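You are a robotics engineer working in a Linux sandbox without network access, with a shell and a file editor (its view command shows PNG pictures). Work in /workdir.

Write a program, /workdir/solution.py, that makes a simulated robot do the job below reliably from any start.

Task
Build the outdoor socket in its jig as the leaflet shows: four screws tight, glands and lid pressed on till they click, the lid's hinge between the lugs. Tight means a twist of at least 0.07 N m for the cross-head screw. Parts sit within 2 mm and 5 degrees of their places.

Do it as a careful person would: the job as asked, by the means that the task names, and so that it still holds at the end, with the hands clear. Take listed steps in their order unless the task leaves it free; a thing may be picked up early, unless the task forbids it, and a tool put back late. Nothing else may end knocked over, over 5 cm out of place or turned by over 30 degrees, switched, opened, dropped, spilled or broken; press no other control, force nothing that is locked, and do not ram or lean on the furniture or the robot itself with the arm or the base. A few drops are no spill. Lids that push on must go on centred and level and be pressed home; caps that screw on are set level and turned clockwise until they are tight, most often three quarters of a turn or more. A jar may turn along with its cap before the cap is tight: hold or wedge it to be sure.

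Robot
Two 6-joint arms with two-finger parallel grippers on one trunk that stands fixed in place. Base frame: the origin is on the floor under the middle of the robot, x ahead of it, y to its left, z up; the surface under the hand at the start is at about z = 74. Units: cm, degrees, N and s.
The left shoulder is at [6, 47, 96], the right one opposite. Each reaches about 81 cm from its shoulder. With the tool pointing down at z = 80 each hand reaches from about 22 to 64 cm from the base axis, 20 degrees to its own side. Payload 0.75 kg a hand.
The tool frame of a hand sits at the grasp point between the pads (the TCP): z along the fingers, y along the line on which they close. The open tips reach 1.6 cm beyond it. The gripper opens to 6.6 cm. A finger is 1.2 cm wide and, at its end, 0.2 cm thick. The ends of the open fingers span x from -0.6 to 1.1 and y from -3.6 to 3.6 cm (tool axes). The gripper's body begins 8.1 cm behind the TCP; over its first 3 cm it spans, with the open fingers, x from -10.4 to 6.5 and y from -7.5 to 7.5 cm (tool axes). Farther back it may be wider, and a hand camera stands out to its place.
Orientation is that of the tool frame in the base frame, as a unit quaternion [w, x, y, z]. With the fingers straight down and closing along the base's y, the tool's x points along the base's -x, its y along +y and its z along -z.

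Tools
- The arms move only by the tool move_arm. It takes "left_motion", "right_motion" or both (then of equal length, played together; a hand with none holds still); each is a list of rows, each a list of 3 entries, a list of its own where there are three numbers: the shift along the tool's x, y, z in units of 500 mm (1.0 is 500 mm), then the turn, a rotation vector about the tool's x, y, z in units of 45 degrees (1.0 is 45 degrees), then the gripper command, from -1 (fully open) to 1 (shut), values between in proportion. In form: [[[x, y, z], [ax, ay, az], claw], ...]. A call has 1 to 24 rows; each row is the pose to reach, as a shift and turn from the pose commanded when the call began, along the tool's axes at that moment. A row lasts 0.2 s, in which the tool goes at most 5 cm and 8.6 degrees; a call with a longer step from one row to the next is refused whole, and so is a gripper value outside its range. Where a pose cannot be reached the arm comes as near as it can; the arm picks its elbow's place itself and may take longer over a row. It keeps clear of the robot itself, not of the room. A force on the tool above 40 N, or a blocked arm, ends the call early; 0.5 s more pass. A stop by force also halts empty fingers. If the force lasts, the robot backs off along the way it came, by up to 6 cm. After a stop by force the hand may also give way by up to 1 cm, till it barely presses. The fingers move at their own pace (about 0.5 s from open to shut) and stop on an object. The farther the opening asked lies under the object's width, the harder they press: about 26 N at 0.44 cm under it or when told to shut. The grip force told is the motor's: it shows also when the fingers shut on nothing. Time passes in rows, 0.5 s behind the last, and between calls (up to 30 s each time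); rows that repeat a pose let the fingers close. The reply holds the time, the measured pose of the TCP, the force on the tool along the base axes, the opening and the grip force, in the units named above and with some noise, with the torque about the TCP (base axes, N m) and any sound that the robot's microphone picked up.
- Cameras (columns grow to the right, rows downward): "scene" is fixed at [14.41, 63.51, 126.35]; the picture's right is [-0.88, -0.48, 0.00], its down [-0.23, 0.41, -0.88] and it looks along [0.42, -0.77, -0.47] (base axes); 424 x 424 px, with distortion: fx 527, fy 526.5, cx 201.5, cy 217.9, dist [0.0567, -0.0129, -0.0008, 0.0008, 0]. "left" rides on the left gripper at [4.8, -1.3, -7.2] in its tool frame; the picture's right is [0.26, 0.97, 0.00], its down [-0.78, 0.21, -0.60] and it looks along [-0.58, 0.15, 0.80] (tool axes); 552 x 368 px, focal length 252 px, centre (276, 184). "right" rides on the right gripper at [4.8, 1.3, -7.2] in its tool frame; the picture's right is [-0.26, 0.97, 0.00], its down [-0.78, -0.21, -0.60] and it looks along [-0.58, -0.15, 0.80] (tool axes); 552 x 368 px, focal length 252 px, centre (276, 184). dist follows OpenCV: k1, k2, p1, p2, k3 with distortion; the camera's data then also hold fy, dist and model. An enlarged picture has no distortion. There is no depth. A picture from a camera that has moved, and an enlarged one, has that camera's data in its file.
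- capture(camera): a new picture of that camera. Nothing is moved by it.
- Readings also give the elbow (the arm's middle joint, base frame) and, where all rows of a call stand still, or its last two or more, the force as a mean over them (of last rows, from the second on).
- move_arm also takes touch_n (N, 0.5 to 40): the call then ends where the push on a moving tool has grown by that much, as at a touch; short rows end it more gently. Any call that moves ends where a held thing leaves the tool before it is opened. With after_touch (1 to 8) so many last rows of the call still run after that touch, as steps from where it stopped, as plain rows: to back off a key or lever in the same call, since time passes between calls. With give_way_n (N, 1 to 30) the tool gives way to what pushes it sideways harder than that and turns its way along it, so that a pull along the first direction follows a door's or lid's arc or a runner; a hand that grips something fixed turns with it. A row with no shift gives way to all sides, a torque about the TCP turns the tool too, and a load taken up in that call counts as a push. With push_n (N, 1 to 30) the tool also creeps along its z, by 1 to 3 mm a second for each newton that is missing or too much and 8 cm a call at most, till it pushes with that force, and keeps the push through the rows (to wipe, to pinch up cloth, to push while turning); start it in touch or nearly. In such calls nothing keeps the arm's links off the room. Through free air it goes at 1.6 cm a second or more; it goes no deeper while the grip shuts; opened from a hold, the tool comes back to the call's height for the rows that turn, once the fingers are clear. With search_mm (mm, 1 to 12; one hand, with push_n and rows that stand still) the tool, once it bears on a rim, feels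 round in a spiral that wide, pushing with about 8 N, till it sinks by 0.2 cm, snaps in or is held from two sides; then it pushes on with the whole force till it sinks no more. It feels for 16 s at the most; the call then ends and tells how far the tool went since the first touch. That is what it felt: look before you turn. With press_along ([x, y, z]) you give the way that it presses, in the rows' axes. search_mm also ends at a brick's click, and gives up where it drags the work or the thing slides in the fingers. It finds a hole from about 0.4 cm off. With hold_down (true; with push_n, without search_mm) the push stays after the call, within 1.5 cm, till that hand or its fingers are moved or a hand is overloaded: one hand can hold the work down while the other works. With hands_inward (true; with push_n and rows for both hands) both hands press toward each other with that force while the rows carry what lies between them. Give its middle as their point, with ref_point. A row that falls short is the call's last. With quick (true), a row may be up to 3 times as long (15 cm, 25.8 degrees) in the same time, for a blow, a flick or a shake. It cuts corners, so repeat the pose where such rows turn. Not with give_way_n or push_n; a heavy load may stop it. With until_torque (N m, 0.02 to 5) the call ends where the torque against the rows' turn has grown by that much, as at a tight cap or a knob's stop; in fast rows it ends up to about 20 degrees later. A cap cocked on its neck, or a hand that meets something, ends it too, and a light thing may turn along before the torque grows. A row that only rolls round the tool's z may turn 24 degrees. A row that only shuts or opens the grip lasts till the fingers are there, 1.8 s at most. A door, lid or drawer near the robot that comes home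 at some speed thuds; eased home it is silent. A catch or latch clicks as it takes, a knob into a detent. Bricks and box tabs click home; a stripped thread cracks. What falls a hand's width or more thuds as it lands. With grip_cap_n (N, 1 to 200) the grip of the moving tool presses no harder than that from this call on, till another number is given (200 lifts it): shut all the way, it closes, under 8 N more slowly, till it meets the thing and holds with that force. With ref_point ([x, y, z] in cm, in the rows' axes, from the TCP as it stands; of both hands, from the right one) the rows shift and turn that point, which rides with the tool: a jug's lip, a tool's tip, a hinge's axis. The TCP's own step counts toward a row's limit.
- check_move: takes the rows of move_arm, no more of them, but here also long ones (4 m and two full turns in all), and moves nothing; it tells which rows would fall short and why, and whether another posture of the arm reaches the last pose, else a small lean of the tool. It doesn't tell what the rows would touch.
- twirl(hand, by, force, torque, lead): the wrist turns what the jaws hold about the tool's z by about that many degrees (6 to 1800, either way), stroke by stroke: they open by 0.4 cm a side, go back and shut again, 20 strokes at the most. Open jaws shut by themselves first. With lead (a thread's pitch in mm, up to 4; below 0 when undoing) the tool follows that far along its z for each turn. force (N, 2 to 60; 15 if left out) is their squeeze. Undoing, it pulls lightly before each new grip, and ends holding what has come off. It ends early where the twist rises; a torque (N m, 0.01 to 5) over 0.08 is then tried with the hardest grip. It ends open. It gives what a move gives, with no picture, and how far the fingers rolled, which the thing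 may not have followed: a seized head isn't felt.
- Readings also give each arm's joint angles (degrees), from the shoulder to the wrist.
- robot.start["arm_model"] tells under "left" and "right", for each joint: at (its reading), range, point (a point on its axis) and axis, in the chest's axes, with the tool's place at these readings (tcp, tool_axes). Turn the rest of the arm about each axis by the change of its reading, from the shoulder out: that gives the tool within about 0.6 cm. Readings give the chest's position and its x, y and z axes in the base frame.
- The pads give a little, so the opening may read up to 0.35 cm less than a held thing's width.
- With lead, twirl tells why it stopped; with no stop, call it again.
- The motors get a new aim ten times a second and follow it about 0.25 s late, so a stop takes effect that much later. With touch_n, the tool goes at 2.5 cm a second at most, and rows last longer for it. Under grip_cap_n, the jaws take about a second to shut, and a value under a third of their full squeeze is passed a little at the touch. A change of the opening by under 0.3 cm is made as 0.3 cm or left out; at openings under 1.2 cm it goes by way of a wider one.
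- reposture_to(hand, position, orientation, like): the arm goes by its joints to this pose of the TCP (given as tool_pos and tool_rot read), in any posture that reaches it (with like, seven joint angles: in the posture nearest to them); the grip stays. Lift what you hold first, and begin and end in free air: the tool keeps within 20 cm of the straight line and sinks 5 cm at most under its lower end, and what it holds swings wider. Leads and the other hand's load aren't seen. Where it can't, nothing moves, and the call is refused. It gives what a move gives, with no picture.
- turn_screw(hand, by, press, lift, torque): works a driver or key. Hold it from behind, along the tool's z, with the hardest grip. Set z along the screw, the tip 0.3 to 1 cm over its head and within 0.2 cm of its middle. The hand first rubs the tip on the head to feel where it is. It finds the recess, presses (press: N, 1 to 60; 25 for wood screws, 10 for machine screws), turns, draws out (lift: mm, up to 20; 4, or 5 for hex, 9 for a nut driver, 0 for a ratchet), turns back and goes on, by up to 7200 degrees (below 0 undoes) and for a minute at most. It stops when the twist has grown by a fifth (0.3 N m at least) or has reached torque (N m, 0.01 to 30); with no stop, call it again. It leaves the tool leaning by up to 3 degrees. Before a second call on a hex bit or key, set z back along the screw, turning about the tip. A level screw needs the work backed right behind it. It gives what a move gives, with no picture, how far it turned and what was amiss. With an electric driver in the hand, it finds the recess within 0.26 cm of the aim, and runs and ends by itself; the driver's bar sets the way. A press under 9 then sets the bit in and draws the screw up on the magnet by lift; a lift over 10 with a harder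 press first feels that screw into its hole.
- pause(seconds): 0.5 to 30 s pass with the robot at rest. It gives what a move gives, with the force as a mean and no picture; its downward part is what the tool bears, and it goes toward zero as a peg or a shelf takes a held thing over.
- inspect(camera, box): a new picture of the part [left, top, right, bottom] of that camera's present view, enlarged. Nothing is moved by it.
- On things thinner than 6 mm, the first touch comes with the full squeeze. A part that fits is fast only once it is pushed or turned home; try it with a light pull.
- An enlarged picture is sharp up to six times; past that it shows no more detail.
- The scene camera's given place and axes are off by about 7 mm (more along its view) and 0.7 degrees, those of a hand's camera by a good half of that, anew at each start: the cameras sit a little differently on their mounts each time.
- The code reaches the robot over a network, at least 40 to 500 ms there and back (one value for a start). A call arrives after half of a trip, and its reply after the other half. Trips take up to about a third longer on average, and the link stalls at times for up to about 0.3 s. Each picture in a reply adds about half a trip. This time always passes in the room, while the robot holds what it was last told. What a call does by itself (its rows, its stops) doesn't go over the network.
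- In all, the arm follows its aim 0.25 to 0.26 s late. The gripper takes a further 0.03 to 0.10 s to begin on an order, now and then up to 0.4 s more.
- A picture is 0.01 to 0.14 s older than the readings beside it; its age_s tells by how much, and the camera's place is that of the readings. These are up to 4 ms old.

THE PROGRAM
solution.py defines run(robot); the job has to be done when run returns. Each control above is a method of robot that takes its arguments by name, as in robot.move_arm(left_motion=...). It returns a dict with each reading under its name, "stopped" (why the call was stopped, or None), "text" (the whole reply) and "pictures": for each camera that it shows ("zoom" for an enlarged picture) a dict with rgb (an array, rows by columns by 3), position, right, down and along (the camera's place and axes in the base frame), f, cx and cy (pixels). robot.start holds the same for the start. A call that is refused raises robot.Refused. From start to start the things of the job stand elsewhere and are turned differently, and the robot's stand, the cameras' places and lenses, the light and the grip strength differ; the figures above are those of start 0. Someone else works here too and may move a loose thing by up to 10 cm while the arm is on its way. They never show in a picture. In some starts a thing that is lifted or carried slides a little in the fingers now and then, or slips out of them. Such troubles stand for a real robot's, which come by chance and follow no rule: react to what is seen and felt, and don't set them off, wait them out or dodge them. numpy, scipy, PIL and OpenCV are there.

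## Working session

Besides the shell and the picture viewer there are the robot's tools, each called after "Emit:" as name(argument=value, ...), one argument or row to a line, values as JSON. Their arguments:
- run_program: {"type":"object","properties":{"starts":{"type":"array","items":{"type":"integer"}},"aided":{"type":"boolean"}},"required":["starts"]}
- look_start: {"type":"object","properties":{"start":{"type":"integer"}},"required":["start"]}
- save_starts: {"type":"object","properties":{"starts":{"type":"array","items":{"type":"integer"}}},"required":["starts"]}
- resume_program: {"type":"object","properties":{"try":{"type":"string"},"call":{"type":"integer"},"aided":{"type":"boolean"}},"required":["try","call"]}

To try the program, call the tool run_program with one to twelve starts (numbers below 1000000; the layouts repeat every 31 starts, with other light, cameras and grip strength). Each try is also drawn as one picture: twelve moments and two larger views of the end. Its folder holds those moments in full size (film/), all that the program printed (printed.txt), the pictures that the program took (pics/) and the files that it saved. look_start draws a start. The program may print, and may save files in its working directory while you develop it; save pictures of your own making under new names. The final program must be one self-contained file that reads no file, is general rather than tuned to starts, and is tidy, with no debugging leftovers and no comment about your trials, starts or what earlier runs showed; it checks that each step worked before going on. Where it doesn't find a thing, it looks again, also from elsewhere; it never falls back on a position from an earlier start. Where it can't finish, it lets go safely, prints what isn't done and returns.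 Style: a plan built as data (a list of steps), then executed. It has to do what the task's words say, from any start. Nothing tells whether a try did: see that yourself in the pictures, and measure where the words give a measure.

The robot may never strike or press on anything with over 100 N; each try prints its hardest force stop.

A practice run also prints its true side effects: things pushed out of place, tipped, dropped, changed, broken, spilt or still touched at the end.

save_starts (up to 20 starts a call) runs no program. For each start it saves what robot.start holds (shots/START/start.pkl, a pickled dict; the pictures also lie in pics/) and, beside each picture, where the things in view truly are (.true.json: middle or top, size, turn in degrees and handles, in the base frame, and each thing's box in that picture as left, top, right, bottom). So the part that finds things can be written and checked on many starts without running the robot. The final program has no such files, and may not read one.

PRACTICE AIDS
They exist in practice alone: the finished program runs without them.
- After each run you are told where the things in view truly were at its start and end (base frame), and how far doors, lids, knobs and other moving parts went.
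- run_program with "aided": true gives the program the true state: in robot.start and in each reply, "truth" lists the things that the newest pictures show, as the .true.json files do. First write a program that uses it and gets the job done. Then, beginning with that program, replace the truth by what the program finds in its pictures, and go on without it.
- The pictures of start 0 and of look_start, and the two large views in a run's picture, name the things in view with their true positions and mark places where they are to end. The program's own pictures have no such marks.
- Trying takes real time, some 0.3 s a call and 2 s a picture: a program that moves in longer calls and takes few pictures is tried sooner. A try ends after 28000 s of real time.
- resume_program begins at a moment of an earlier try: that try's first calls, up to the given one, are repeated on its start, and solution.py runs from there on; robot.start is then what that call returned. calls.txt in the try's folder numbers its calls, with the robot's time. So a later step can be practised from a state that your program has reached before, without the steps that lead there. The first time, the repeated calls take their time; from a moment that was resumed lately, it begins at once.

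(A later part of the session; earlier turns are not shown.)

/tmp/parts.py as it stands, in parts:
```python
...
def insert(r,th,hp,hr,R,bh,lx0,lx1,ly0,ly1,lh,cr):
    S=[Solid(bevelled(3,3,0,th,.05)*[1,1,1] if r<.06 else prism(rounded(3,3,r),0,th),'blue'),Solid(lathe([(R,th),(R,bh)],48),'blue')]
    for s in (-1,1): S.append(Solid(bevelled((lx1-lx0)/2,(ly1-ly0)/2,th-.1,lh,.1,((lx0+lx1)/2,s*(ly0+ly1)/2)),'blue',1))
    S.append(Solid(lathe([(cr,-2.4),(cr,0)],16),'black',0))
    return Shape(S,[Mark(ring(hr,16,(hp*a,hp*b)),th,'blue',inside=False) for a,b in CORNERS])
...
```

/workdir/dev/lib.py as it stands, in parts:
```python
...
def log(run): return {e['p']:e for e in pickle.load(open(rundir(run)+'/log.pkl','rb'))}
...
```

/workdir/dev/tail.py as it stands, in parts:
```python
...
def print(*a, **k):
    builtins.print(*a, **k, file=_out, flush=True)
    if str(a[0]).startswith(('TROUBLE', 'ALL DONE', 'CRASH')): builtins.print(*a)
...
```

Emit:
run_program(
  starts=[332,333,334,335,336,337,338,339,340,341,342,343],
  aided=true,
)

```text
start 332: the program ran to its end; ended at 1563 s after 925 calls; force stops 0; side effects: none; picture: runs/086_start332/film.png
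truly, at the start (base frame, cm): large socket box middle [34.4, 4.1, 76.5], turned 102.0 degrees; terminal strip middle [56.1, 9.0, 74.7], turned -132.0 degrees; large gasket middle [53.9, 27.9, 75.4], turned -68.0 degrees; large socket insert middle [30.8, 19.7, 76.2], turned -6.0 degrees; large cable gland middle [48.4, -23.5, 75.5], turned 96.0 degrees; large cable gland middle [49.1, -30.7, 75.5], turned 96.0 degrees; cross-head screw middle [44.0, -22.2, 75.2], turned 96.0 degrees; cross-head screw middle [44.4, -25.7, 75.2], turned 96.0 degrees; cross-head screw middle [44.8, -29.3, 75.2], turned 96.0 degrees; large socket lid middle [47.2, 10.1, 74.6], turned 146.0 degrees; electric cross screwdriver middle [60.4, -20.2, 89.9], turned -99.0 degrees; screw stand middle [46.8, -27.4, 74.6], turned -84.0 degrees; way bar (green end pushed in: it drives in; red: o middle [59.9, -20.1, 84.8], slid to 0.5 (shut -0.5, open 0.5); cross screwdriver middle [59.1, -28.5, 84.1], turned -99.0 degrees; electric cross screwdriver shaft middle [60.4, -20.2, 79.5], turned to -0.0 degrees (shut 0.0, open 360.0); tool block middle [59.8, -24.4, 77.5], turned -99.0 degrees
truly, at the end (base frame, cm): large socket box middle [50.4, -5.0, 77.9], turned 90.0 degrees; terminal strip middle [50.4, -5.0, 76.4], turned 180.0 degrees; large gasket middle [50.4, -5.0, 80.5], turned -90.0 degrees; large socket insert middle [50.5, -5.0, 79.9], turned -90.0 degrees; large cable gland middle [50.4, -1.8, 77.3], turned 180.0 degrees; large cable gland middle [50.4, -8.3, 77.3], turned 0.0 degrees; cross-head screw middle [52.7, -2.7, 80.4], turned -162.0 degrees; cross-head screw middle [52.7, -7.3, 80.4], turned 94.0 degrees; cross-head screw middle [48.2, -2.7, 80.4], turned 16.0 degrees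; cross-head screw middle [48.1, -7.3, 80.4], turned 176.0 degrees; large socket lid middle [50.4, -5.0, 81.6], turned -90.0 degrees; spring clip middle [45.4, 43.4, 77.7], turned -90.0 degrees; screw stand middle [46.8, -27.4, 74.6], turned -84.0 degrees; cross screwdriver middle [59.1, -28.5, 84.1], turned -99.0 degrees; spring clip middle [45.4, 47.8, 77.7], turned -90.0 degrees; electric cross screwdriver middle [60.4, -20.0, 89.9], turned -96.0 degrees
truly, parts that move: way bar (green end pushed in: it drives in; red: o slides from -5 (shut) to 5 (open) mm: 5 at the start, 5 to 5 on the way, 5 at the end; electric cross screwdriver shaft turns from 0 (shut) to 360 (open) degrees: -0 at the start, -9441 to -0 on the way, -9441 at the end
ALL DONE

start 333: the program ran to its end; ended at 1509 s after 892 calls; force stops 0; side effects: none; picture: runs/086_start333/film.png
truly, at the start (base frame, cm): large socket box middle [38.0, -3.5, 76.5], turned 160.0 degrees; terminal strip middle [58.1, 21.1, 74.7], turned 126.0 degrees; large gasket middle [47.7, 23.5, 75.4], turned -129.0 degrees; large socket insert middle [63.2, 0.2, 76.2], turned -86.0 degrees; large cable gland middle [45.8, -23.0, 75.5], turned 73.0 degrees; large cable gland middle [43.6, -29.9, 75.5], turned 73.0 degrees; cross-head screw middle [42.3, -20.0, 75.2], turned 73.0 degrees; cross-head screw middle [41.2, -23.5, 75.2], turned 73.0 degrees; cross-head screw middle [40.2, -26.9, 75.2], turned 73.0 degrees; cross-head screw middle [39.1, -30.4, 75.2], turned 73.0 degrees; large socket lid middle [63.5, 11.0, 74.6], turned 27.0 degrees; electric cross screwdriver middle [58.7, -20.0, 89.9], turned -78.0 degrees; way bar (green end pushed in: it drives in; red: o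 middle [58.3, -20.1, 84.8], slid to 0.5 (shut -0.5, open 0.5); screw stand middle [42.8, -26.0, 74.6], turned -107.0 degrees; cross screwdriver middle [60.5, -28.1, 84.1], turned -78.0 degrees; gasket rest middle [47.7, 23.5, 74.6], turned -129.0 degrees
truly, at the end (base frame, cm): large socket box middle [50.4, -5.0, 77.9], turned 90.0 degrees; terminal strip middle [50.5, -4.9, 76.4], turned 180.0 degrees; large gasket middle [50.4, -5.0, 80.5], turned 90.0 degrees; large socket insert middle [50.5, -5.0, 79.9], turned -90.0 degrees; large cable gland middle [50.4, -1.7, 77.3], turned 0.0 degrees; large cable gland middle [50.4, -8.3, 77.3], turned 0.0 degrees; cross-head screw middle [52.7, -2.7, 80.4], turned -166.0 degrees; cross-head screw middle [52.7, -7.3, 80.4], turned -139.0 degrees; cross-head screw middle [48.2, -2.7, 80.4], turned 125.0 degrees; cross-head screw middle [48.2, -7.3, 80.4], turned 125.0 degrees; large socket lid middle [50.4, -5.0, 81.6], turned -90.0 degrees; screw stand middle [42.7, -25.6, 74.6], turned -108.0 degrees; electric cross screwdriver middle [58.5, -19.9, 89.9], turned -70.0 degrees; spring clip middle [45.4, 43.4, 77.7], turned -90.0 degrees; gasket rest middle [47.6, 23.5, 74.6], turned -129.0 degrees; cross screwdriver middle [60.5, -28.2, 84.1], turned -77.0 degrees
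truly, parts that move: way bar (green end pushed in: it drives in; red: o slides from -5 (shut) to 5 (open) mm: 5 at the start, 5 to 5 on the way, 5 at the end; electric cross screwdriver shaft turns from 0 (shut) to 360 (open) degrees: -0 at the start, -9715.7 to -0 on the way, -9715.7 at the end
ALL DONE

start 334: the program ran to its end; ended at 1676 s after 1002 calls; force stops 0; side effects: none; picture: runs/086_start334/film.png
truly, at the start (base frame, cm): large socket box middle [46.6, 11.9, 76.5], turned -10.0 degrees; terminal strip middle [35.6, 23.0, 74.7], turned 101.0 degrees; large gasket middle [50.1, 31.1, 75.4], turned -114.0 degrees; large socket insert middle [39.1, 1.5, 76.2], turned -15.0 degrees; large cable gland middle [46.9, -26.5, 75.5], turned 66.0 degrees; large cable gland middle [44.0, -33.1, 75.5], turned 66.0 degrees; cross-head screw middle [43.8, -23.1, 75.2], turned 66.0 degrees; cross-head screw middle [42.4, -26.4, 75.2], turned 66.0 degrees; cross-head screw middle [40.9, -29.7, 75.2], turned 66.0 degrees; cross-head screw middle [39.4, -33.0, 75.2], turned 66.0 degrees; large socket lid middle [56.2, 14.8, 74.6], turned -116.0 degrees; electric cross screwdriver middle [58.3, -21.3, 89.9], turned -91.0 degrees; way bar (green end pushed in: it drives in; red: o middle [57.8, -21.3, 84.8], slid to 0.5 (shut -0.5, open 0.5); cross screwdriver middle [58.2, -29.7, 84.1], turned -91.0 degrees; screw stand middle [43.6, -29.0, 74.6], turned -114.0 degrees; electric cross screwdriver shaft middle [58.3, -21.3, 79.5], turned to -0.0 degrees (shut 0.0, open 360.0)
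truly, at the end (base frame, cm): large socket box middle [50.4, -5.1, 77.9], turned -90.0 degrees; terminal strip middle [50.4, -5.0, 76.4], turned 0.0 degrees; large gasket middle [50.4, -5.0, 80.5], turned 180.0 degrees; large socket insert middle [50.5, -5.0, 79.9], turned -90.0 degrees; large cable gland middle [50.4, -1.8, 77.3], turned -180.0 degrees; large cable gland middle [50.4, -8.3, 77.3], turned 180.0 degrees; cross-head screw middle [52.7, -2.8, 80.4], turned 175.0 degrees; cross-head screw middle [52.7, -7.3, 80.4], turned -145.0 degrees; cross-head screw middle [48.1, -2.8, 80.4], turned 128.0 degrees; cross-head screw middle [48.1, -7.3, 80.4], turned 48.0 degrees; large socket lid middle [50.4, -5.0, 81.6], turned -90.0 degrees; spring clip middle [45.4, 43.4, 77.7], turned -90.0 degrees; screw stand middle [43.6, -29.1, 74.6], turned -115.0 degrees; electric cross screwdriver middle [58.3, -21.1, 89.9], turned -91.0 degrees; cross screwdriver middle [58.0, -29.7, 84.1], turned -90.0 degrees; spring clip middle [45.4, 47.8, 77.7], turned -90.0 degrees
truly, parts that move: way bar (green end pushed in: it drives in; red: o slides from -5 (shut) to 5 (open) mm: 5 at the start, 5 to 5 on the way, 5 at the end; electric cross screwdriver shaft turns from 0 (shut) to 360 (open) degrees: -0 at the start, -9418.9 to 1 on the way, -9417.8 at the end
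TROUBLE in 5 press in the right gland : the right arm fell short of a pose
ALL DONE

start 335: the program ran to its end; ended at 1934 s after 1118 calls; force stops 0; side effects: none; picture: runs/086_start335/film.png
truly, at the start (base frame, cm): large socket box middle [51.8, 8.9, 76.5], turned -174.0 degrees; terminal strip middle [60.3, 31.5, 74.7], turned 93.0 degrees; large gasket middle [44.5, 21.1, 75.4], turned -106.0 degrees; large socket insert middle [41.5, -3.8, 76.2], turned -93.0 degrees; large cable gland middle [49.1, -19.0, 75.5], turned 74.0 degrees; large cable gland middle [47.0, -26.0, 75.5], turned 74.0 degrees; cross-head screw middle [42.5, -26.5, 75.2], turned 74.0 degrees; large socket lid middle [63.4, 8.3, 74.6], turned 158.0 degrees; gasket rest middle [44.5, 21.1, 74.6], turned -106.0 degrees; screw stand middle [46.1, -22.0, 74.6], turned -106.0 degrees; electric cross screwdriver middle [62.5, -26.0, 89.9], turned -91.0 degrees; way bar (green end pushed in: it drives in; red: o middle [62.0, -26.0, 84.8], slid to 0.5 (shut -0.5, open 0.5); cross screwdriver middle [62.5, -34.3, 84.1], turned -91.0 degrees; spring clip middle [50.4, 43.4, 77.7], turned -90.0 degrees; tool block middle [62.5, -30.2, 77.5], turned -91.0 degrees; spring clip middle [50.4, 47.8, 77.7], turned -90.0 degrees
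truly, at the end (base frame, cm): large socket box middle [55.4, -5.0, 77.9], turned -90.0 degrees; terminal strip middle [55.4, -5.1, 76.4], turned 180.0 degrees; large gasket middle [55.3, -5.0, 80.5], turned -180.0 degrees; large socket insert middle [55.5, -5.1, 79.9], turned -90.0 degrees; large cable gland middle [55.4, -1.8, 77.3], turned 0.0 degrees; large cable gland middle [55.4, -8.3, 77.3], turned 0.0 degrees; cross-head screw middle [57.7, -2.7, 80.4], turned -105.0 degrees; cross-head screw middle [57.7, -7.3, 80.4], turned -122.0 degrees; cross-head screw middle [53.1, -2.7, 80.4], turned 164.0 degrees; cross-head screw middle [53.1, -7.3, 80.4], turned -172.0 degrees; large socket lid middle [55.4, -5.1, 81.6], turned -90.0 degrees; gasket rest middle [44.4, 21.0, 74.6], turned -106.0 degrees; screw stand middle [46.3, -21.9, 74.6], turned -106.0 degrees; electric cross screwdriver middle [62.4, -25.8, 89.9], turned -76.0 degrees; spring clip middle [50.4, 43.4, 77.7], turned -90.0 degrees; cross screwdriver middle [62.3, -34.2, 84.1], turned -89.0 degrees
truly, parts that move: way bar (green end pushed in: it drives in; red: o slides from -5 (shut) to 5 (open) mm: 5 at the start, 5 to 5 on the way, 5 at the end; electric cross screwdriver shaft turns from 0 (shut) to 360 (open) degrees: -0 at the start, -9794.1 to -0 on the way, -9794.1 at the end
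ALL DONE

start 336: the program ran to its end; ended at 1332 s after 852 calls; force stops 0; side effects: none; picture: runs/086_start336/film.png
truly, at the start (base frame, cm): large socket box middle [38.6, 6.7, 76.5], turned -140.0 degrees; terminal strip middle [49.4, 5.5, 74.7], turned 113.0 degrees; large gasket middle [37.8, 28.9, 75.4], turned -76.0 degrees; large socket insert middle [41.8, -9.6, 76.2], turned 94.0 degrees; large cable gland middle [40.0, -22.8, 75.5], turned 121.0 degrees; large cable gland middle [43.8, -28.9, 75.5], turned 121.0 degrees; cross-head screw middle [35.5, -23.4, 75.2], turned 121.0 degrees; cross-head screw middle [37.4, -26.5, 75.2], turned 121.0 degrees; large socket lid middle [54.7, 20.7, 74.6], turned -95.0 degrees; gasket rest middle [37.8, 28.9, 74.6], turned -76.0 degrees; electric cross screwdriver middle [59.9, -24.1, 89.9], turned -84.0 degrees; screw stand middle [40.2, -27.0, 74.6], turned -59.0 degrees; way bar (green end pushed in: it drives in; red: o middle [59.5, -24.1, 84.8], slid to 0.5 (shut -0.5, open 0.5); spring clip middle [45.4, 43.4, 77.7], turned -90.0 degrees; cross screwdriver middle [60.9, -32.3, 84.1], turned -84.0 degrees; electric cross screwdriver shaft middle [60.0, -24.0, 79.5], turned to -0.0 degrees (shut 0.0, open 360.0)
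truly, at the end (base frame, cm): large socket box middle [50.4, -5.0, 77.9], turned -90.0 degrees; terminal strip middle [50.4, -5.0, 76.4], turned 0.0 degrees; large gasket middle [50.4, -5.0, 80.5], turned 180.0 degrees; large socket insert middle [50.5, -5.0, 79.9], turned -90.0 degrees; large cable gland middle [50.4, -1.8, 77.3], turned 0.0 degrees; large cable gland middle [50.4, -8.3, 77.3], turned 0.0 degrees; cross-head screw middle [52.7, -2.8, 80.4], turned 142.0 degrees; cross-head screw middle [52.7, -7.3, 80.4], turned -129.0 degrees; cross-head screw middle [48.1, -2.8, 80.4], turned 41.0 degrees; cross-head screw middle [48.1, -7.3, 80.4], turned 108.0 degrees; large socket lid middle [50.4, -5.0, 81.6], turned -90.0 degrees; gasket rest middle [37.8, 28.8, 74.6], turned -76.0 degrees; screw stand middle [40.0, -27.1, 74.6], turned -59.0 degrees; spring clip middle [45.4, 43.4, 77.7], turned -90.0 degrees; spring clip middle [45.4, 47.8, 77.7], turned -90.0 degrees; electric cross screwdriver middle [60.3, -24.1, 89.9], turned -88.0 degrees
truly, parts that move: way bar (green end pushed in: it drives in; red: o slides from -5 (shut) to 5 (open) mm: 5 at the start, 5 to 5 on the way, 5 at the end; electric cross screwdriver shaft turns from 0 (shut) to 360 (open) degrees: -0 at the start, -9506 to 1.2 on the way, -9504.1 at the end
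ALL DONE

start 337: the program ran to its end; ended at 2113 s after 1327 calls; force stops 0; side effects: none; picture: runs/086_start337/film.png
truly, at the start (base frame, cm): large socket box middle [33.8, 13.9, 76.5], turned 65.0 degrees; terminal strip middle [62.8, -10.8, 74.7], turned 36.0 degrees; large gasket middle [59.6, 31.1, 75.4], turned -99.0 degrees; large socket insert middle [39.4, -3.4, 76.2], turned -38.0 degrees; large cable gland middle [44.3, -20.1, 75.5], turned 86.0 degrees; large cable gland middle [43.8, -27.3, 75.5], turned 86.0 degrees; cross-head screw middle [40.3, -18.0, 75.2], turned 86.0 degrees; cross-head screw middle [40.0, -21.6, 75.2], turned 86.0 degrees; cross-head screw middle [39.7, -25.2, 75.2], turned 86.0 degrees; cross-head screw middle [39.5, -28.7, 75.2], turned 86.0 degrees; large socket lid middle [46.9, 17.9, 74.6], turned 146.0 degrees; spring clip middle [45.4, 43.4, 77.7], turned -90.0 degrees; gasket rest middle [59.6, 31.1, 74.6], turned -99.0 degrees; electric cross screwdriver middle [58.8, -20.9, 89.9], turned -74.0 degrees; terminal cover middle [55.9, 39.5, 75.0], turned -90.0 degrees; screw stand middle [42.1, -23.6, 74.6], turned -94.0 degrees
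truly, at the end (base frame, cm): large socket box middle [50.4, -5.0, 77.9], turned 90.0 degrees; large gasket middle [50.4, -5.0, 80.5], turned 180.0 degrees; large socket insert middle [50.5, -5.0, 79.9], turned -90.0 degrees; large cable gland middle [50.4, -1.8, 77.3], turned 0.0 degrees; large cable gland middle [50.4, -8.3, 77.3], turned 0.0 degrees; cross-head screw middle [52.7, -2.7, 80.4], turned -86.0 degrees; cross-head screw middle [52.7, -7.3, 80.4], turned -118.0 degrees; cross-head screw middle [48.2, -2.7, 80.4], turned 150.0 degrees; cross-head screw middle [48.2, -7.3, 80.4], turned 65.0 degrees; large socket lid middle [50.4, -5.0, 81.6], turned -89.0 degrees; screw stand middle [41.8, -23.2, 74.6], turned -95.0 degrees; spring clip middle [45.4, 43.4, 77.7], turned -90.0 degrees; electric cross screwdriver middle [59.2, -21.0, 89.9], turned -82.0 degrees; spring clip middle [45.4, 47.8, 77.7], turned -90.0 degrees; way bar (green end pushed in: it drives in; red: o middle [58.6, -20.9, 84.9], slid to 0.5 (shut -0.5, open 0.5); cross screwdriver middle [61.3, -28.8, 84.1], turned -74.0 degrees
truly, parts that move: way bar (green end pushed in: it drives in; red: o slides from -5 (shut) to 5 (open) mm: 5 at the start, 5 to 5 on the way, 5 at the end; electric cross screwdriver shaft turns from 0 (shut) to 360 (open) degrees: -0 at the start, -9608.8 to -0 on the way, -9608.7 at the end
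TROUBLE in 9 stand screw 1 in its hole : the screw 1 slipped out of the fingers
solution.py:1699: RuntimeWarning: invalid value encountered in scalar multiply
  fit.merit *= self.credit(arm, thing, arm.T @ arm.camera @ fit.T)
ALL DONE

start 338: the program ran to its end; ended at 1510 s after 944 calls; force stops 0; side effects: none; picture: runs/086_start338/film.png
truly, at the start (base frame, cm): large socket box middle [37.1, 14.8, 76.5], turned 170.0 degrees; terminal strip middle [49.7, 19.9, 74.7], turned -126.0 degrees; large gasket middle [51.5, 31.0, 75.4], turned -114.0 degrees; large socket insert middle [62.2, 7.6, 76.2], turned 164.0 degrees; large cable gland middle [54.9, -20.3, 75.5], turned 93.0 degrees; large cable gland middle [55.3, -27.5, 75.5], turned 93.0 degrees; cross-head screw middle [50.6, -18.8, 75.2], turned 93.0 degrees; cross-head screw middle [50.8, -22.3, 75.2], turned 93.0 degrees; cross-head screw middle [51.0, -25.9, 75.2], turned 93.0 degrees; large socket lid middle [66.5, 21.1, 74.6], turned -119.0 degrees; gasket rest middle [51.5, 31.0, 74.6], turned -114.0 degrees; spring clip middle [50.4, 43.4, 77.7], turned -90.0 degrees; screw stand middle [53.1, -24.1, 74.6], turned -87.0 degrees; electric cross screwdriver middle [65.9, -22.8, 89.9], turned -93.0 degrees; spring clip middle [50.4, 47.8, 77.7], turned -90.0 degrees; terminal cover middle [60.9, 39.5, 75.0], turned -90.0 degrees
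truly, at the end (base frame, cm): large socket box middle [55.4, -5.0, 77.9], turned 90.0 degrees; terminal strip middle [55.4, -5.0, 76.4], turned 180.0 degrees; large gasket middle [55.4, -5.0, 80.5], turned -180.0 degrees; large socket insert middle [55.6, -5.0, 79.9], turned -90.0 degrees; large cable gland middle [55.4, -1.8, 77.3], turned 0.0 degrees; large cable gland middle [55.4, -8.3, 77.3], turned 0.0 degrees; cross-head screw middle [57.7, -2.7, 80.4], turned -59.0 degrees; cross-head screw middle [57.7, -7.3, 80.4], turned -87.0 degrees; cross-head screw middle [53.1, -2.8, 80.4], turned -124.0 degrees; cross-head screw middle [53.1, -7.3, 80.4], turned -44.0 degrees; large socket lid middle [55.4, -5.0, 81.6], turned -89.0 degrees; spring clip middle [50.4, 43.4, 77.7], turned -90.0 degrees; gasket rest middle [51.4, 30.9, 74.6], turned -114.0 degrees; spring clip middle [50.4, 47.8, 77.7], turned -90.0 degrees; screw stand middle [53.1, -24.0, 74.6], turned -88.0 degrees; electric cross screwdriver middle [65.8, -22.7, 89.9], turned -95.0 degrees
truly, parts that move: way bar (green end pushed in: it drives in; red: o slides from -5 (shut) to 5 (open) mm: 5 at the start, 5 to 5 on the way, 5 at the end; electric cross screwdriver shaft turns from 0 (shut) to 360 (open) degrees: -0 at the start, -9614.2 to 3.7 on the way, -9613.6 at the end
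ALL DONE

start 339: the program ran to its end; ended at 2151 s after 1252 calls; force stops 0; side effects: none; picture: runs/086_start339/film.png
truly, at the start (base frame, cm): large socket box middle [42.3, 18.9, 76.5], turned 1.0 degrees; terminal strip middle [60.9, -3.9, 74.7], turned -3.0 degrees; large gasket middle [54.2, 32.1, 75.4], turned -59.0 degrees; large socket insert middle [35.6, 4.5, 76.2], turned -38.0 degrees; large cable gland middle [41.2, -20.1, 75.5], turned 115.0 degrees; large cable gland middle [44.2, -26.6, 75.5], turned 115.0 degrees; cross-head screw middle [36.6, -20.2, 75.2], turned 115.0 degrees; cross-head screw middle [38.2, -23.5, 75.2], turned 115.0 degrees; cross-head screw middle [39.7, -26.8, 75.2], turned 115.0 degrees; cross-head screw middle [41.2, -30.0, 75.2], turned 115.0 degrees; large socket lid middle [62.0, 17.1, 74.6], turned -56.0 degrees; electric cross screwdriver middle [59.7, -25.7, 89.9], turned -70.0 degrees; screw stand middle [40.9, -24.3, 74.6], turned -65.0 degrees; way bar (green end pushed in: it drives in; red: o middle [59.2, -25.9, 84.8], slid to 0.5 (shut -0.5, open 0.5); electric cross screwdriver shaft middle [59.8, -25.7, 79.5], turned to -0.0 degrees (shut 0.0, open 360.0); cross screwdriver middle [62.7, -33.5, 84.1], turned -70.0 degrees
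truly, at the end (base frame, cm): large socket box middle [50.4, -5.0, 77.9], turned 90.0 degrees; terminal strip middle [50.4, -5.0, 76.4], turned 180.0 degrees; large gasket middle [50.4, -5.0, 80.5], turned 0.0 degrees; large socket insert middle [50.5, -5.0, 79.9], turned -90.0 degrees; large cable gland middle [50.4, -1.7, 77.3], turned 0.0 degrees; large cable gland middle [50.4, -8.3, 77.3], turned 0.0 degrees; cross-head screw middle [52.7, -2.7, 80.4], turned -163.0 degrees; cross-head screw middle [52.7, -7.3, 80.4], turned -125.0 degrees; cross-head screw middle [48.1, -2.7, 80.4], turned 160.0 degrees; cross-head screw middle [48.1, -7.3, 80.4], turned 88.0 degrees; large socket lid middle [50.4, -5.0, 81.6], turned -90.0 degrees; screw stand middle [40.6, -24.2, 74.6], turned -66.0 degrees; electric cross screwdriver middle [59.7, -25.8, 89.9], turned -85.0 degrees; spring clip middle [45.4, 43.4, 77.7], turned -90.0 degrees; spring clip middle [45.4, 47.8, 77.7], turned -90.0 degrees; way bar (green end pushed in: it drives in; red: o middle [59.2, -25.8, 84.9], slid to 0.5 (shut -0.5, open 0.5)
truly, parts that move: way bar (green end pushed in: it drives in; red: o slides from -5 (shut) to 5 (open) mm: 5 at the start, 5 to 5 on the way, 5 at the end; electric cross screwdriver shaft turns from 0 (shut) to 360 (open) degrees: -0 at the start, -9783.4 to 4 on the way, -9781 at the end
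TROUBLE in 5 press in the right gland : the right gland did not click
TROUBLE in 5 press in the right gland : the right gland did not click
ALL DONE

start 340: the program ran to its end; ended at 1990 s after 1279 calls; force stops 0; side effects: none; picture: runs/086_start340/film.png
truly, at the start (base frame, cm): large socket box middle [30.3, -2.8, 76.5], turned -103.0 degrees; terminal strip middle [61.5, 0.8, 74.7], turned 167.0 degrees; large gasket middle [41.3, 5.2, 75.4], turned -93.0 degrees; large socket insert middle [36.4, -12.7, 76.2], turned -8.0 degrees; large cable gland middle [42.4, -28.9, 75.5], turned 58.0 degrees; large cable gland middle [38.5, -35.0, 75.5], turned 58.0 degrees; cross-head screw middle [39.8, -25.1, 75.2], turned 58.0 degrees; cross-head screw middle [37.9, -28.2, 75.2], turned 58.0 degrees; cross-head screw middle [35.9, -31.2, 75.2], turned 58.0 degrees; cross-head screw middle [34.0, -34.3, 75.2], turned 58.0 degrees; large socket lid middle [54.4, 10.0, 74.6], turned -97.0 degrees; gasket rest middle [41.3, 5.2, 74.6], turned -93.0 degrees; electric cross screwdriver middle [60.6, -30.7, 89.9], turned -88.0 degrees; screw stand middle [38.7, -31.0, 74.6], turned -122.0 degrees; spring clip middle [45.4, 33.4, 77.7], turned -90.0 degrees; way bar (green end pushed in: it drives in; red: o middle [60.1, -30.7, 84.8], slid to 0.5 (shut -0.5, open 0.5)
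truly, at the end (base frame, cm): large socket box middle [50.5, -15.0, 77.9], turned -90.0 degrees; terminal strip middle [50.5, -14.9, 76.4], turned -180.0 degrees; large gasket middle [50.4, -15.0, 80.5], turned -90.0 degrees; large socket insert middle [50.5, -15.0, 79.9], turned -90.0 degrees; large cable gland middle [50.5, -11.7, 77.3], turned 180.0 degrees; large cable gland middle [50.4, -18.2, 77.3], turned 180.0 degrees; cross-head screw middle [52.7, -12.7, 80.4], turned -159.0 degrees; cross-head screw middle [52.7, -17.3, 80.4], turned 139.0 degrees; cross-head screw middle [48.2, -12.7, 80.4], turned 31.0 degrees; cross-head screw middle [48.2, -17.2, 80.4], turned 105.0 degrees; large socket lid middle [50.4, -15.0, 81.6], turned -90.0 degrees; spring clip middle [45.4, 33.4, 77.7], turned -90.0 degrees; screw stand middle [39.2, -30.7, 74.6], turned -122.0 degrees; spring clip middle [45.4, 37.8, 77.7], turned -90.0 degrees; pillar thumb nut middle [45.4, 42.2, 76.7], turned 90.0 degrees; electric cross screwdriver middle [60.7, -30.4, 89.9], turned -99.0 degrees
truly, parts that move: way bar (green end pushed in: it drives in; red: o slides from -5 (shut) to 5 (open) mm: 5 at the start, 5 to 5 on the way, 5 at the end; electric cross screwdriver shaft turns from 0 (shut) to 360 (open) degrees: -0 at the start, -9515.4 to -0 on the way, -9514 at the end
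TROUBLE in 9 stand screw 1 in its hole : screw 1 does not go into its hole
ALL DONE

start 341: the program ran to its end; ended at 1512 s after 949 calls; force stops 0; side effects: none; picture: runs/086_start341/film.png
truly, at the start (base frame, cm): large socket box middle [32.4, -10.4, 76.5], turned 174.0 degrees; terminal strip middle [47.1, 7.4, 74.7], turned 89.0 degrees; large gasket middle [38.7, 15.2, 75.4], turned -66.0 degrees; large socket insert middle [61.3, -7.1, 76.2], turned -1.0 degrees; large cable gland middle [45.4, -25.1, 75.5], turned 67.0 degrees; large cable gland middle [42.5, -31.7, 75.5], turned 67.0 degrees; cross-head screw middle [42.2, -21.8, 75.2], turned 67.0 degrees; cross-head screw middle [40.8, -25.1, 75.2], turned 67.0 degrees; cross-head screw middle [39.4, -28.4, 75.2], turned 67.0 degrees; cross-head screw middle [37.9, -31.7, 75.2], turned 67.0 degrees; large socket lid middle [54.3, 13.6, 74.6], turned -57.0 degrees; screw stand middle [42.1, -27.7, 74.6], turned -113.0 degrees; electric cross screwdriver middle [60.5, -20.0, 89.9], turned -97.0 degrees; cross screwdriver middle [59.6, -28.3, 84.1], turned -97.0 degrees; gasket rest middle [38.7, 15.2, 74.6], turned -66.0 degrees; way bar (green end pushed in: it drives in; red: o middle [60.0, -19.9, 84.8], slid to 0.5 (shut -0.5, open 0.5)
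truly, at the end (base frame, cm): large socket box middle [50.4, -5.0, 77.9], turned -90.0 degrees; terminal strip middle [50.5, -5.0, 76.4], turned -180.0 degrees; large gasket middle [50.5, -5.0, 80.5], turned 90.0 degrees; large socket insert middle [50.6, -5.0, 79.9], turned -90.0 degrees; large cable gland middle [50.4, -1.7, 77.3], turned -180.0 degrees; large cable gland middle [50.5, -8.3, 77.3], turned 0.0 degrees; cross-head screw middle [52.7, -2.7, 80.4], turned -171.0 degrees; cross-head screw middle [52.7, -7.3, 80.4], turned -165.0 degrees; cross-head screw middle [48.2, -2.7, 80.4], turned 115.0 degrees; cross-head screw middle [48.2, -7.3, 80.4], turned 46.0 degrees; large socket lid middle [50.4, -5.0, 81.6], turned -90.0 degrees; screw stand middle [41.9, -27.6, 74.6], turned -114.0 degrees; spring clip middle [45.4, 43.4, 77.7], turned -90.0 degrees; gasket rest middle [38.6, 15.3, 74.6], turned -67.0 degrees; cross screwdriver middle [59.5, -28.3, 84.1], turned -96.0 degrees; electric cross screwdriver middle [60.6, -19.9, 89.9], turned -82.0 degrees
truly, parts that move: way bar (green end pushed in: it drives in; red: o slides from -5 (shut) to 5 (open) mm: 5 at the start, 5 to 5 on the way, 5 at the end; electric cross screwdriver shaft turns from 0 (shut) to 360 (open) degrees: -0 at the start, -9699.7 to 0.4 on the way, -9699.7 at the end
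ALL DONE

start 342: the program ran to its end; ended at 1500 s after 871 calls; force stops 0; side effects: none; picture: runs/086_start342/film.png
truly, at the start (base frame, cm): large socket box middle [36.7, 33.6, 76.5], turned 61.0 degrees; terminal strip middle [36.1, 18.6, 74.7], turned -125.0 degrees; large gasket middle [44.0, 22.9, 75.4], turned -123.0 degrees; large socket insert middle [40.9, 9.6, 76.2], turned 102.0 degrees; large cable gland middle [43.3, -19.3, 75.5], turned 63.0 degrees; large cable gland middle [40.0, -25.7, 75.5], turned 63.0 degrees; cross-head screw middle [40.4, -15.8, 75.2], turned 63.0 degrees; cross-head screw middle [38.7, -19.0, 75.2], turned 63.0 degrees; cross-head screw middle [37.1, -22.2, 75.2], turned 63.0 degrees; cross-head screw middle [35.4, -25.4, 75.2], turned 63.0 degrees; large socket lid middle [57.5, 22.8, 74.6], turned 52.0 degrees; electric cross screwdriver middle [60.3, -21.0, 89.9], turned -93.0 degrees; screw stand middle [39.8, -21.7, 74.6], turned -117.0 degrees; way bar (green end pushed in: it drives in; red: o middle [59.9, -20.9, 84.8], slid to 0.5 (shut -0.5, open 0.5); gasket rest middle [44.0, 22.9, 74.6], turned -123.0 degrees; cross screwdriver middle [60.0, -29.3, 84.1], turned -93.0 degrees
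truly, at the end (base frame, cm): large socket box middle [50.5, -5.0, 77.9], turned -90.0 degrees; terminal strip middle [50.4, -4.9, 76.4], turned -179.0 degrees; large gasket middle [50.4, -4.9, 80.5], turned 90.0 degrees; large socket insert middle [50.6, -5.0, 79.9], turned -90.0 degrees; large cable gland middle [50.5, -1.7, 77.3], turned 180.0 degrees; large cable gland middle [50.5, -8.2, 77.3], turned -180.0 degrees; cross-head screw middle [52.7, -2.7, 80.4], turned -39.0 degrees; cross-head screw middle [52.7, -7.2, 80.4], turned -162.0 degrees; cross-head screw middle [48.2, -2.7, 80.4], turned 108.0 degrees; cross-head screw middle [48.2, -7.2, 80.4], turned 114.0 degrees; large socket lid middle [50.4, -5.0, 81.6], turned -89.0 degrees; screw stand middle [39.8, -21.4, 74.6], turned -118.0 degrees; spring clip middle [45.4, 43.4, 77.7], turned -90.0 degrees; gasket rest middle [43.9, 22.8, 74.6], turned -123.0 degrees; spring clip middle [45.4, 47.8, 77.7], turned -90.0 degrees; electric cross screwdriver middle [60.7, -20.9, 89.9], turned -93.0 degrees
truly, parts that move: way bar (green end pushed in: it drives in; red: o slides from -5 (shut) to 5 (open) mm: 5 at the start, 5 to 5 on the way, 5 at the end; electric cross screwdriver shaft turns from 0 (shut) to 360 (open) degrees: -0 at the start, -9438.4 to 0.2 on the way, -9437.5 at the end
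ALL DONE

start 343: the program ran to its end; ended at 2045 s after 1084 calls; force stops 0; side effects: none; picture: runs/086_start343/film.png
truly, at the start (base frame, cm): large socket box middle [43.6, 9.9, 76.5], turned -98.0 degrees; terminal strip middle [39.0, -14.9, 74.7], turned -84.0 degrees; large gasket middle [42.9, 24.9, 75.4], turned -68.0 degrees; large socket insert middle [62.4, 6.9, 76.2], turned -35.0 degrees; large cable gland middle [48.0, -25.3, 75.5], turned 94.0 degrees; large cable gland middle [48.5, -32.5, 75.5], turned 94.0 degrees; large socket lid middle [61.5, 18.2, 74.6], turned -36.0 degrees; gasket rest middle [42.9, 24.9, 74.6], turned -68.0 degrees; electric cross screwdriver middle [61.3, -18.0, 89.9], turned -104.0 degrees; cross screwdriver middle [59.5, -26.1, 84.1], turned -104.0 degrees; way bar (green end pushed in: it drives in; red: o middle [60.9, -17.9, 84.8], slid to 0.5 (shut -0.5, open 0.5); screw stand middle [46.2, -29.1, 74.6], turned -86.0 degrees; spring clip middle [45.4, 43.4, 77.7], turned -90.0 degrees; electric cross screwdriver shaft middle [61.4, -18.0, 79.5], turned to -0.0 degrees (shut 0.0, open 360.0); tool block middle [60.4, -22.1, 77.5], turned -104.0 degrees; spring clip middle [45.4, 47.8, 77.7], turned -90.0 degrees
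truly, at the end (base frame, cm): large socket box middle [50.4, -5.0, 77.9], turned -91.0 degrees; terminal strip middle [50.4, -5.0, 76.4], turned 179.0 degrees; large gasket middle [50.4, -5.0, 80.5], turned -91.0 degrees; large socket insert middle [50.5, -5.0, 79.9], turned -91.0 degrees; large cable gland middle [50.5, -1.7, 77.3], turned 179.0 degrees; large cable gland middle [50.4, -8.2, 77.3], turned -1.0 degrees; cross-head screw middle [52.7, -2.7, 80.4], turned 161.0 degrees; cross-head screw middle [52.7, -7.3, 80.4], turned 56.0 degrees; cross-head screw middle [48.2, -2.7, 80.4], turned 5.0 degrees; cross-head screw middle [48.1, -7.2, 80.4], turned -163.0 degrees; large socket lid middle [50.4, -5.0, 81.6], turned -92.0 degrees; gasket rest middle [42.8, 25.0, 74.6], turned -68.0 degrees; spring clip middle [45.4, 43.4, 77.7], turned -90.0 degrees; screw stand middle [46.1, -29.2, 74.6], turned -86.0 degrees; spring clip middle [45.4, 47.8, 77.7], turned -90.0 degrees; cross screwdriver middle [59.5, -26.1, 84.1], turned -104.0 degrees
truly, parts that move: way bar (green end pushed in: it drives in; red: o slides from -5 (shut) to 5 (open) mm: 5 at the start, 5 to 5 on the way, 5 at the end; electric cross screwdriver shaft turns from 0 (shut) to 360 (open) degrees: -0 at the start, -21780.3 to -0 on the way, -21778.7 at the end
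TROUBLE in 13 drive screw 1 tight : screw 1 did not run in tight
ALL DONE
```

```bash
cd /workdir && export OMP_NUM_THREADS=1 OPENBLAS_NUM_THREADS=1 && cat > /tmp/t.py <<'E'
import sys,re; sys.path.insert(0,'/workdir/dev')
from lib import *
L=log('086_start337')
last=None
for p,e in L.items():
    for t in e['truth'] or []:
        if t['name']=='terminal strip' and (t['centre'],t.get('yaw'))!=last:
            last=(t['centre'],t.get('yaw')); print(p,{k:v for k,v in t.items() if k in('centre','tilt','yaw','turn')})
E
python3 /tmp/t.py | tail -5; grep -n "class Fit" -A12 src/30_vision.py; sed -n '/^STEP 13/,/^STEP 14/p' runs/086_start343/dev.txt | grep -v "sees\|settle\|corr" | cut -c1-170 | tail -32;  sed -n '/^STEP 5/,/^STEP 6/p' runs/086_start339/dev.txt | grep "press\|TROUBLE\|plan\|pick\|line up" | cut -c1-150 | tail -42
```

```text
294 {'centre': [50.4, -5.0, 76.4], 'yaw': -180.0, 'tilt': 0}
332 {'centre': [50.4, -5.0, 76.4], 'yaw': 180.0, 'tilt': 0}
344 {'centre': [50.4, -4.9, 76.4], 'yaw': 180.0, 'tilt': 0}
364 {'centre': [50.4, -5.0, 76.4], 'yaw': 180.0, 'tilt': 0}
368 {'centre': [50.4, -5.0, 76.4], 'yaw': -180.0, 'tilt': 0}
141:class Fit:
142-    """A pose in the camera's frame, with the share of the outline that the picture bears out.
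143-
144-    `evidence` counts the points that are borne out beyond chance; `merit` is that against the thing's size.
145-    """
146-
147-    def __init__(self, T, score=0.0, count=0, info=None, evidence=-np.inf):
148-        self.T, self.score, self.count, self.evidence = T, score, count, evidence
149-        self.shown, self.merit = 1.0, -np.inf
150-        self.info = np.zeros((6, 6)) if info is None else info
151-
152-
153-def spread(across, along, tilt, yaw, up=Z):
   feel left -0.66 short -0.26 [ 0.22  0.02 -0.26] [ 0.3  0.1 -0.4]
   feel left -0.86 short -0.26 [ 0.23 -0.   -0.26] [-1.1 -0.6  0.7]
   feel left -1.06 short -0.25 [ 0.3   0.   -0.25] [-1.5 -0.6  1.6]
   bearing 2 [0.1 0.2 0.5] [-0.09 -0.16 -0.12] [ 0.08  0.12  0.19 -0.08 -0.13  0.11]
   bearing 3 [-0.4 -2.5 -0.2] [ 0.24 -0.18  0.07] [-0.    0.07  0.31 -0.22 -0.13  0.3 ]
   bearing 4 [ 0.7 -1.9 -2.2] [-0.   -0.15  0.08] [-0.04 -0.    0.33 -0.11 -0.14  0.25]
   bearing 5 [ 0.8 -1.6 -1.7] [ 0.12 -0.1   0.11] [-0.08 -0.03  0.34 -0.13 -0.14  0.23]
   feel left -0.19 short 0.00 [ 0.18 -0.07  0.  ] [-0.6  0.2  1. ]
   feel left -0.39 short 0.01 [ 0.25 -0.1   0.01] [-0.8 -0.4  2.2]
   bearing 2 [ 1.  -0.3 -0.3] [ 0.05 -0.1   0.05] [-0.04  0.02 -0.06  0.19  0.04 -0.19]
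   bearing 3 [-0.6 -0.7  0.6] [-0.01  0.01 -0.05] [-0.03  0.06 -0.06  0.23  0.12 -0.15]
   feel left -0.35 short -0.16 [ 0.    0.04 -0.16] [-0.4 -0.2  0.6]
   feel left -0.55 short -0.17 [ 0.09  0.04 -0.17] [0.3 0.6 1.1]
   feel left -0.75 short -0.18 [ 0.11  0.07 -0.18] [-0.4  0.3  2.1]
   drive [-0.11  0.29 -0.88] [ 0.54  0.   11.  ]
TROUBLE in 13 drive screw 1 tight : screw 1 did not run in tight
    chi 1.5 [ 0.04  0.01  0.    0.04 -0.15  0.19] [0.02 0.01 0.04 0.11 0.11 0.1 ] [-0.4  0.3 -0.5  0.6 -0.1  1.1  0.   0.1 -0.1]
    chi 0.8 [ 0.02  0.04 -0.    0.01 -0.11  0.1 ] [0.02 0.01 0.04 0.11 0.11 0.1 ] [-0.4  0.3 -0.5  0.6 -0.1  1.1  0.   0.1 -0.1]
  line up [-0.96  0.23  1.54] [0.7 2.  0.6]
    chi 1.2 [ 0.02 -0.07 -0.02 -0.1  -0.11 -0.03] [0.02 0.01 0.04 0.11 0.11 0.1 ] [-0.4  0.3 -0.5  0.6 -0.1  1.1  0.   0.1 -0.1]
  line up [-0.11 -0.18 -0.09] [-0.2  0.5  0.1]
    chi 0.8 [ 0.01 -0.   -0.04 -0.02 -0.01  0.12] [0.02 0.01 0.04 0.11 0.11 0.1 ] [-0.4  0.3 -0.5  0.6 -0.1  1.1  0.   0.1 -0.1]
  line up [ 0.12 -0.05 -0.01] [ 0.  -0.  -0.2]
   bearing 2 [-0.8  1.8  1.5] [-0.36  0.35  0.01] [ 0.15 -0.32 -0.09  0.02 -0.09 -0.05]
   bearing 3 [-0.5  0.2  0.2] [ 0.1  -0.06 -0.09] [ 0.1  -0.25 -0.19  0.09 -0.09 -0.11]
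   bearing 4 [-0.4  0.3  0.3] [ 0.03  0.02 -0.14] [ 0.09 -0.22 -0.14  0.   -0.14 -0.04]
   feel left -0.44 short -0.24 [ 0.12  0.01 -0.24] [-2.1 -1.1  2. ]
  [856]  heard: click
   drive [-0.02 -0.01 -0.73] [ 0.84  0.8  10.05]
CPU 7
MARK s14 call 859 clock 1616.9
STEP 14 drive screw 4 tight
STEP 5 press in the right gland
  line up [-0.42  0.06  1.76] [0.4 0.5 0.1]
  line up [ 0.07  0.07 -0.04] [ 0.2 -0.1 -0.1]
[389] plan ('right gland', (False,), 'right', 54, array([0.02, 0.13, 0.84]), 'F', array([50.2 , -7.78]), -158, array([ 0.16,  0.8 , -0.58]), True)
[404] pick (True, 2.15, array([ 0.08,  0.13,  0.09, -1.51, -4.96,  1.71]))
  line up [-0.32 -0.95 -0.12] [ 0.7 -0.   1.2]
  line up [-0.05 -0.03 -0.15] [0.2 0.2 0.2]
  line up [ 0.03 -0.03 -0.01] [0.3 0.1 0.1]
   press 10 [0.01 0.38 0.29] [ 3.6 -6.4 -3.3]
   press 14 [-0.01  0.42  0.32] [  2.4 -10.9  -4.7]
   press 18 [0.03 0.51 0.35] [  4.5 -14.1  -4.3]
   press 22 [0.13 0.31 0.32] [  5.7 -17.1  -5.2]
   press 26 [0.17 0.31 0.37] [  5.2 -19.8  -6.6]
TROUBLE in 5 press in the right gland : the right gland did not click
  line up [ 0.06 -0.96  0.17] [ 0.2 -0.2  1. ]
  line up [-0.02  0.02 -0.02] [-0.1 -0.1 -0. ]
   press 10 [0.02 0.28 0.15] [ 1.8 -7.6 -3.4]
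   press 14 [0.04 0.38 0.23] [  3.4 -10.4  -4.4]
   press 18 [0.03 0.41 0.25] [  3.3 -14.6  -4.9]
   press 22 [0.03 0.45 0.28] [  3.3 -19.1  -4.5]
   press 26 [0.21 0.22 0.22] [  2.4 -18.8  -4.9]
TROUBLE in 5 press in the right gland : the right gland did not click
[493] plan ('right gland', (False,), 'right', 46, array([0.03, 0.13, 0.84]), 'F', array([50.2 , -7.78]), -165, array([-0.  ,  0.72, -0.69]), True)
[506] pick (True, 2.15, array([-0.01, -0.03,  0.04, -0.12, -0.14,  0.1 ]))
  line up [-0.46 -0.86 -0.17] [0.4 0.1 0.6]
  line up [-0.01 -0.03  0.08] [ 0.6 -0.3  0.6]
  line up [ 0.03 -0.01  0.03] [ 0.2 -0.   0.2]
   press 10 [-0.05  0.06  0.06] [ 0.6 -9.6 -1.3]
   press 14 [-0.02  0.2   0.08] [  1.6 -13.9  -3.4]
STEP 6 press in the left gland
```

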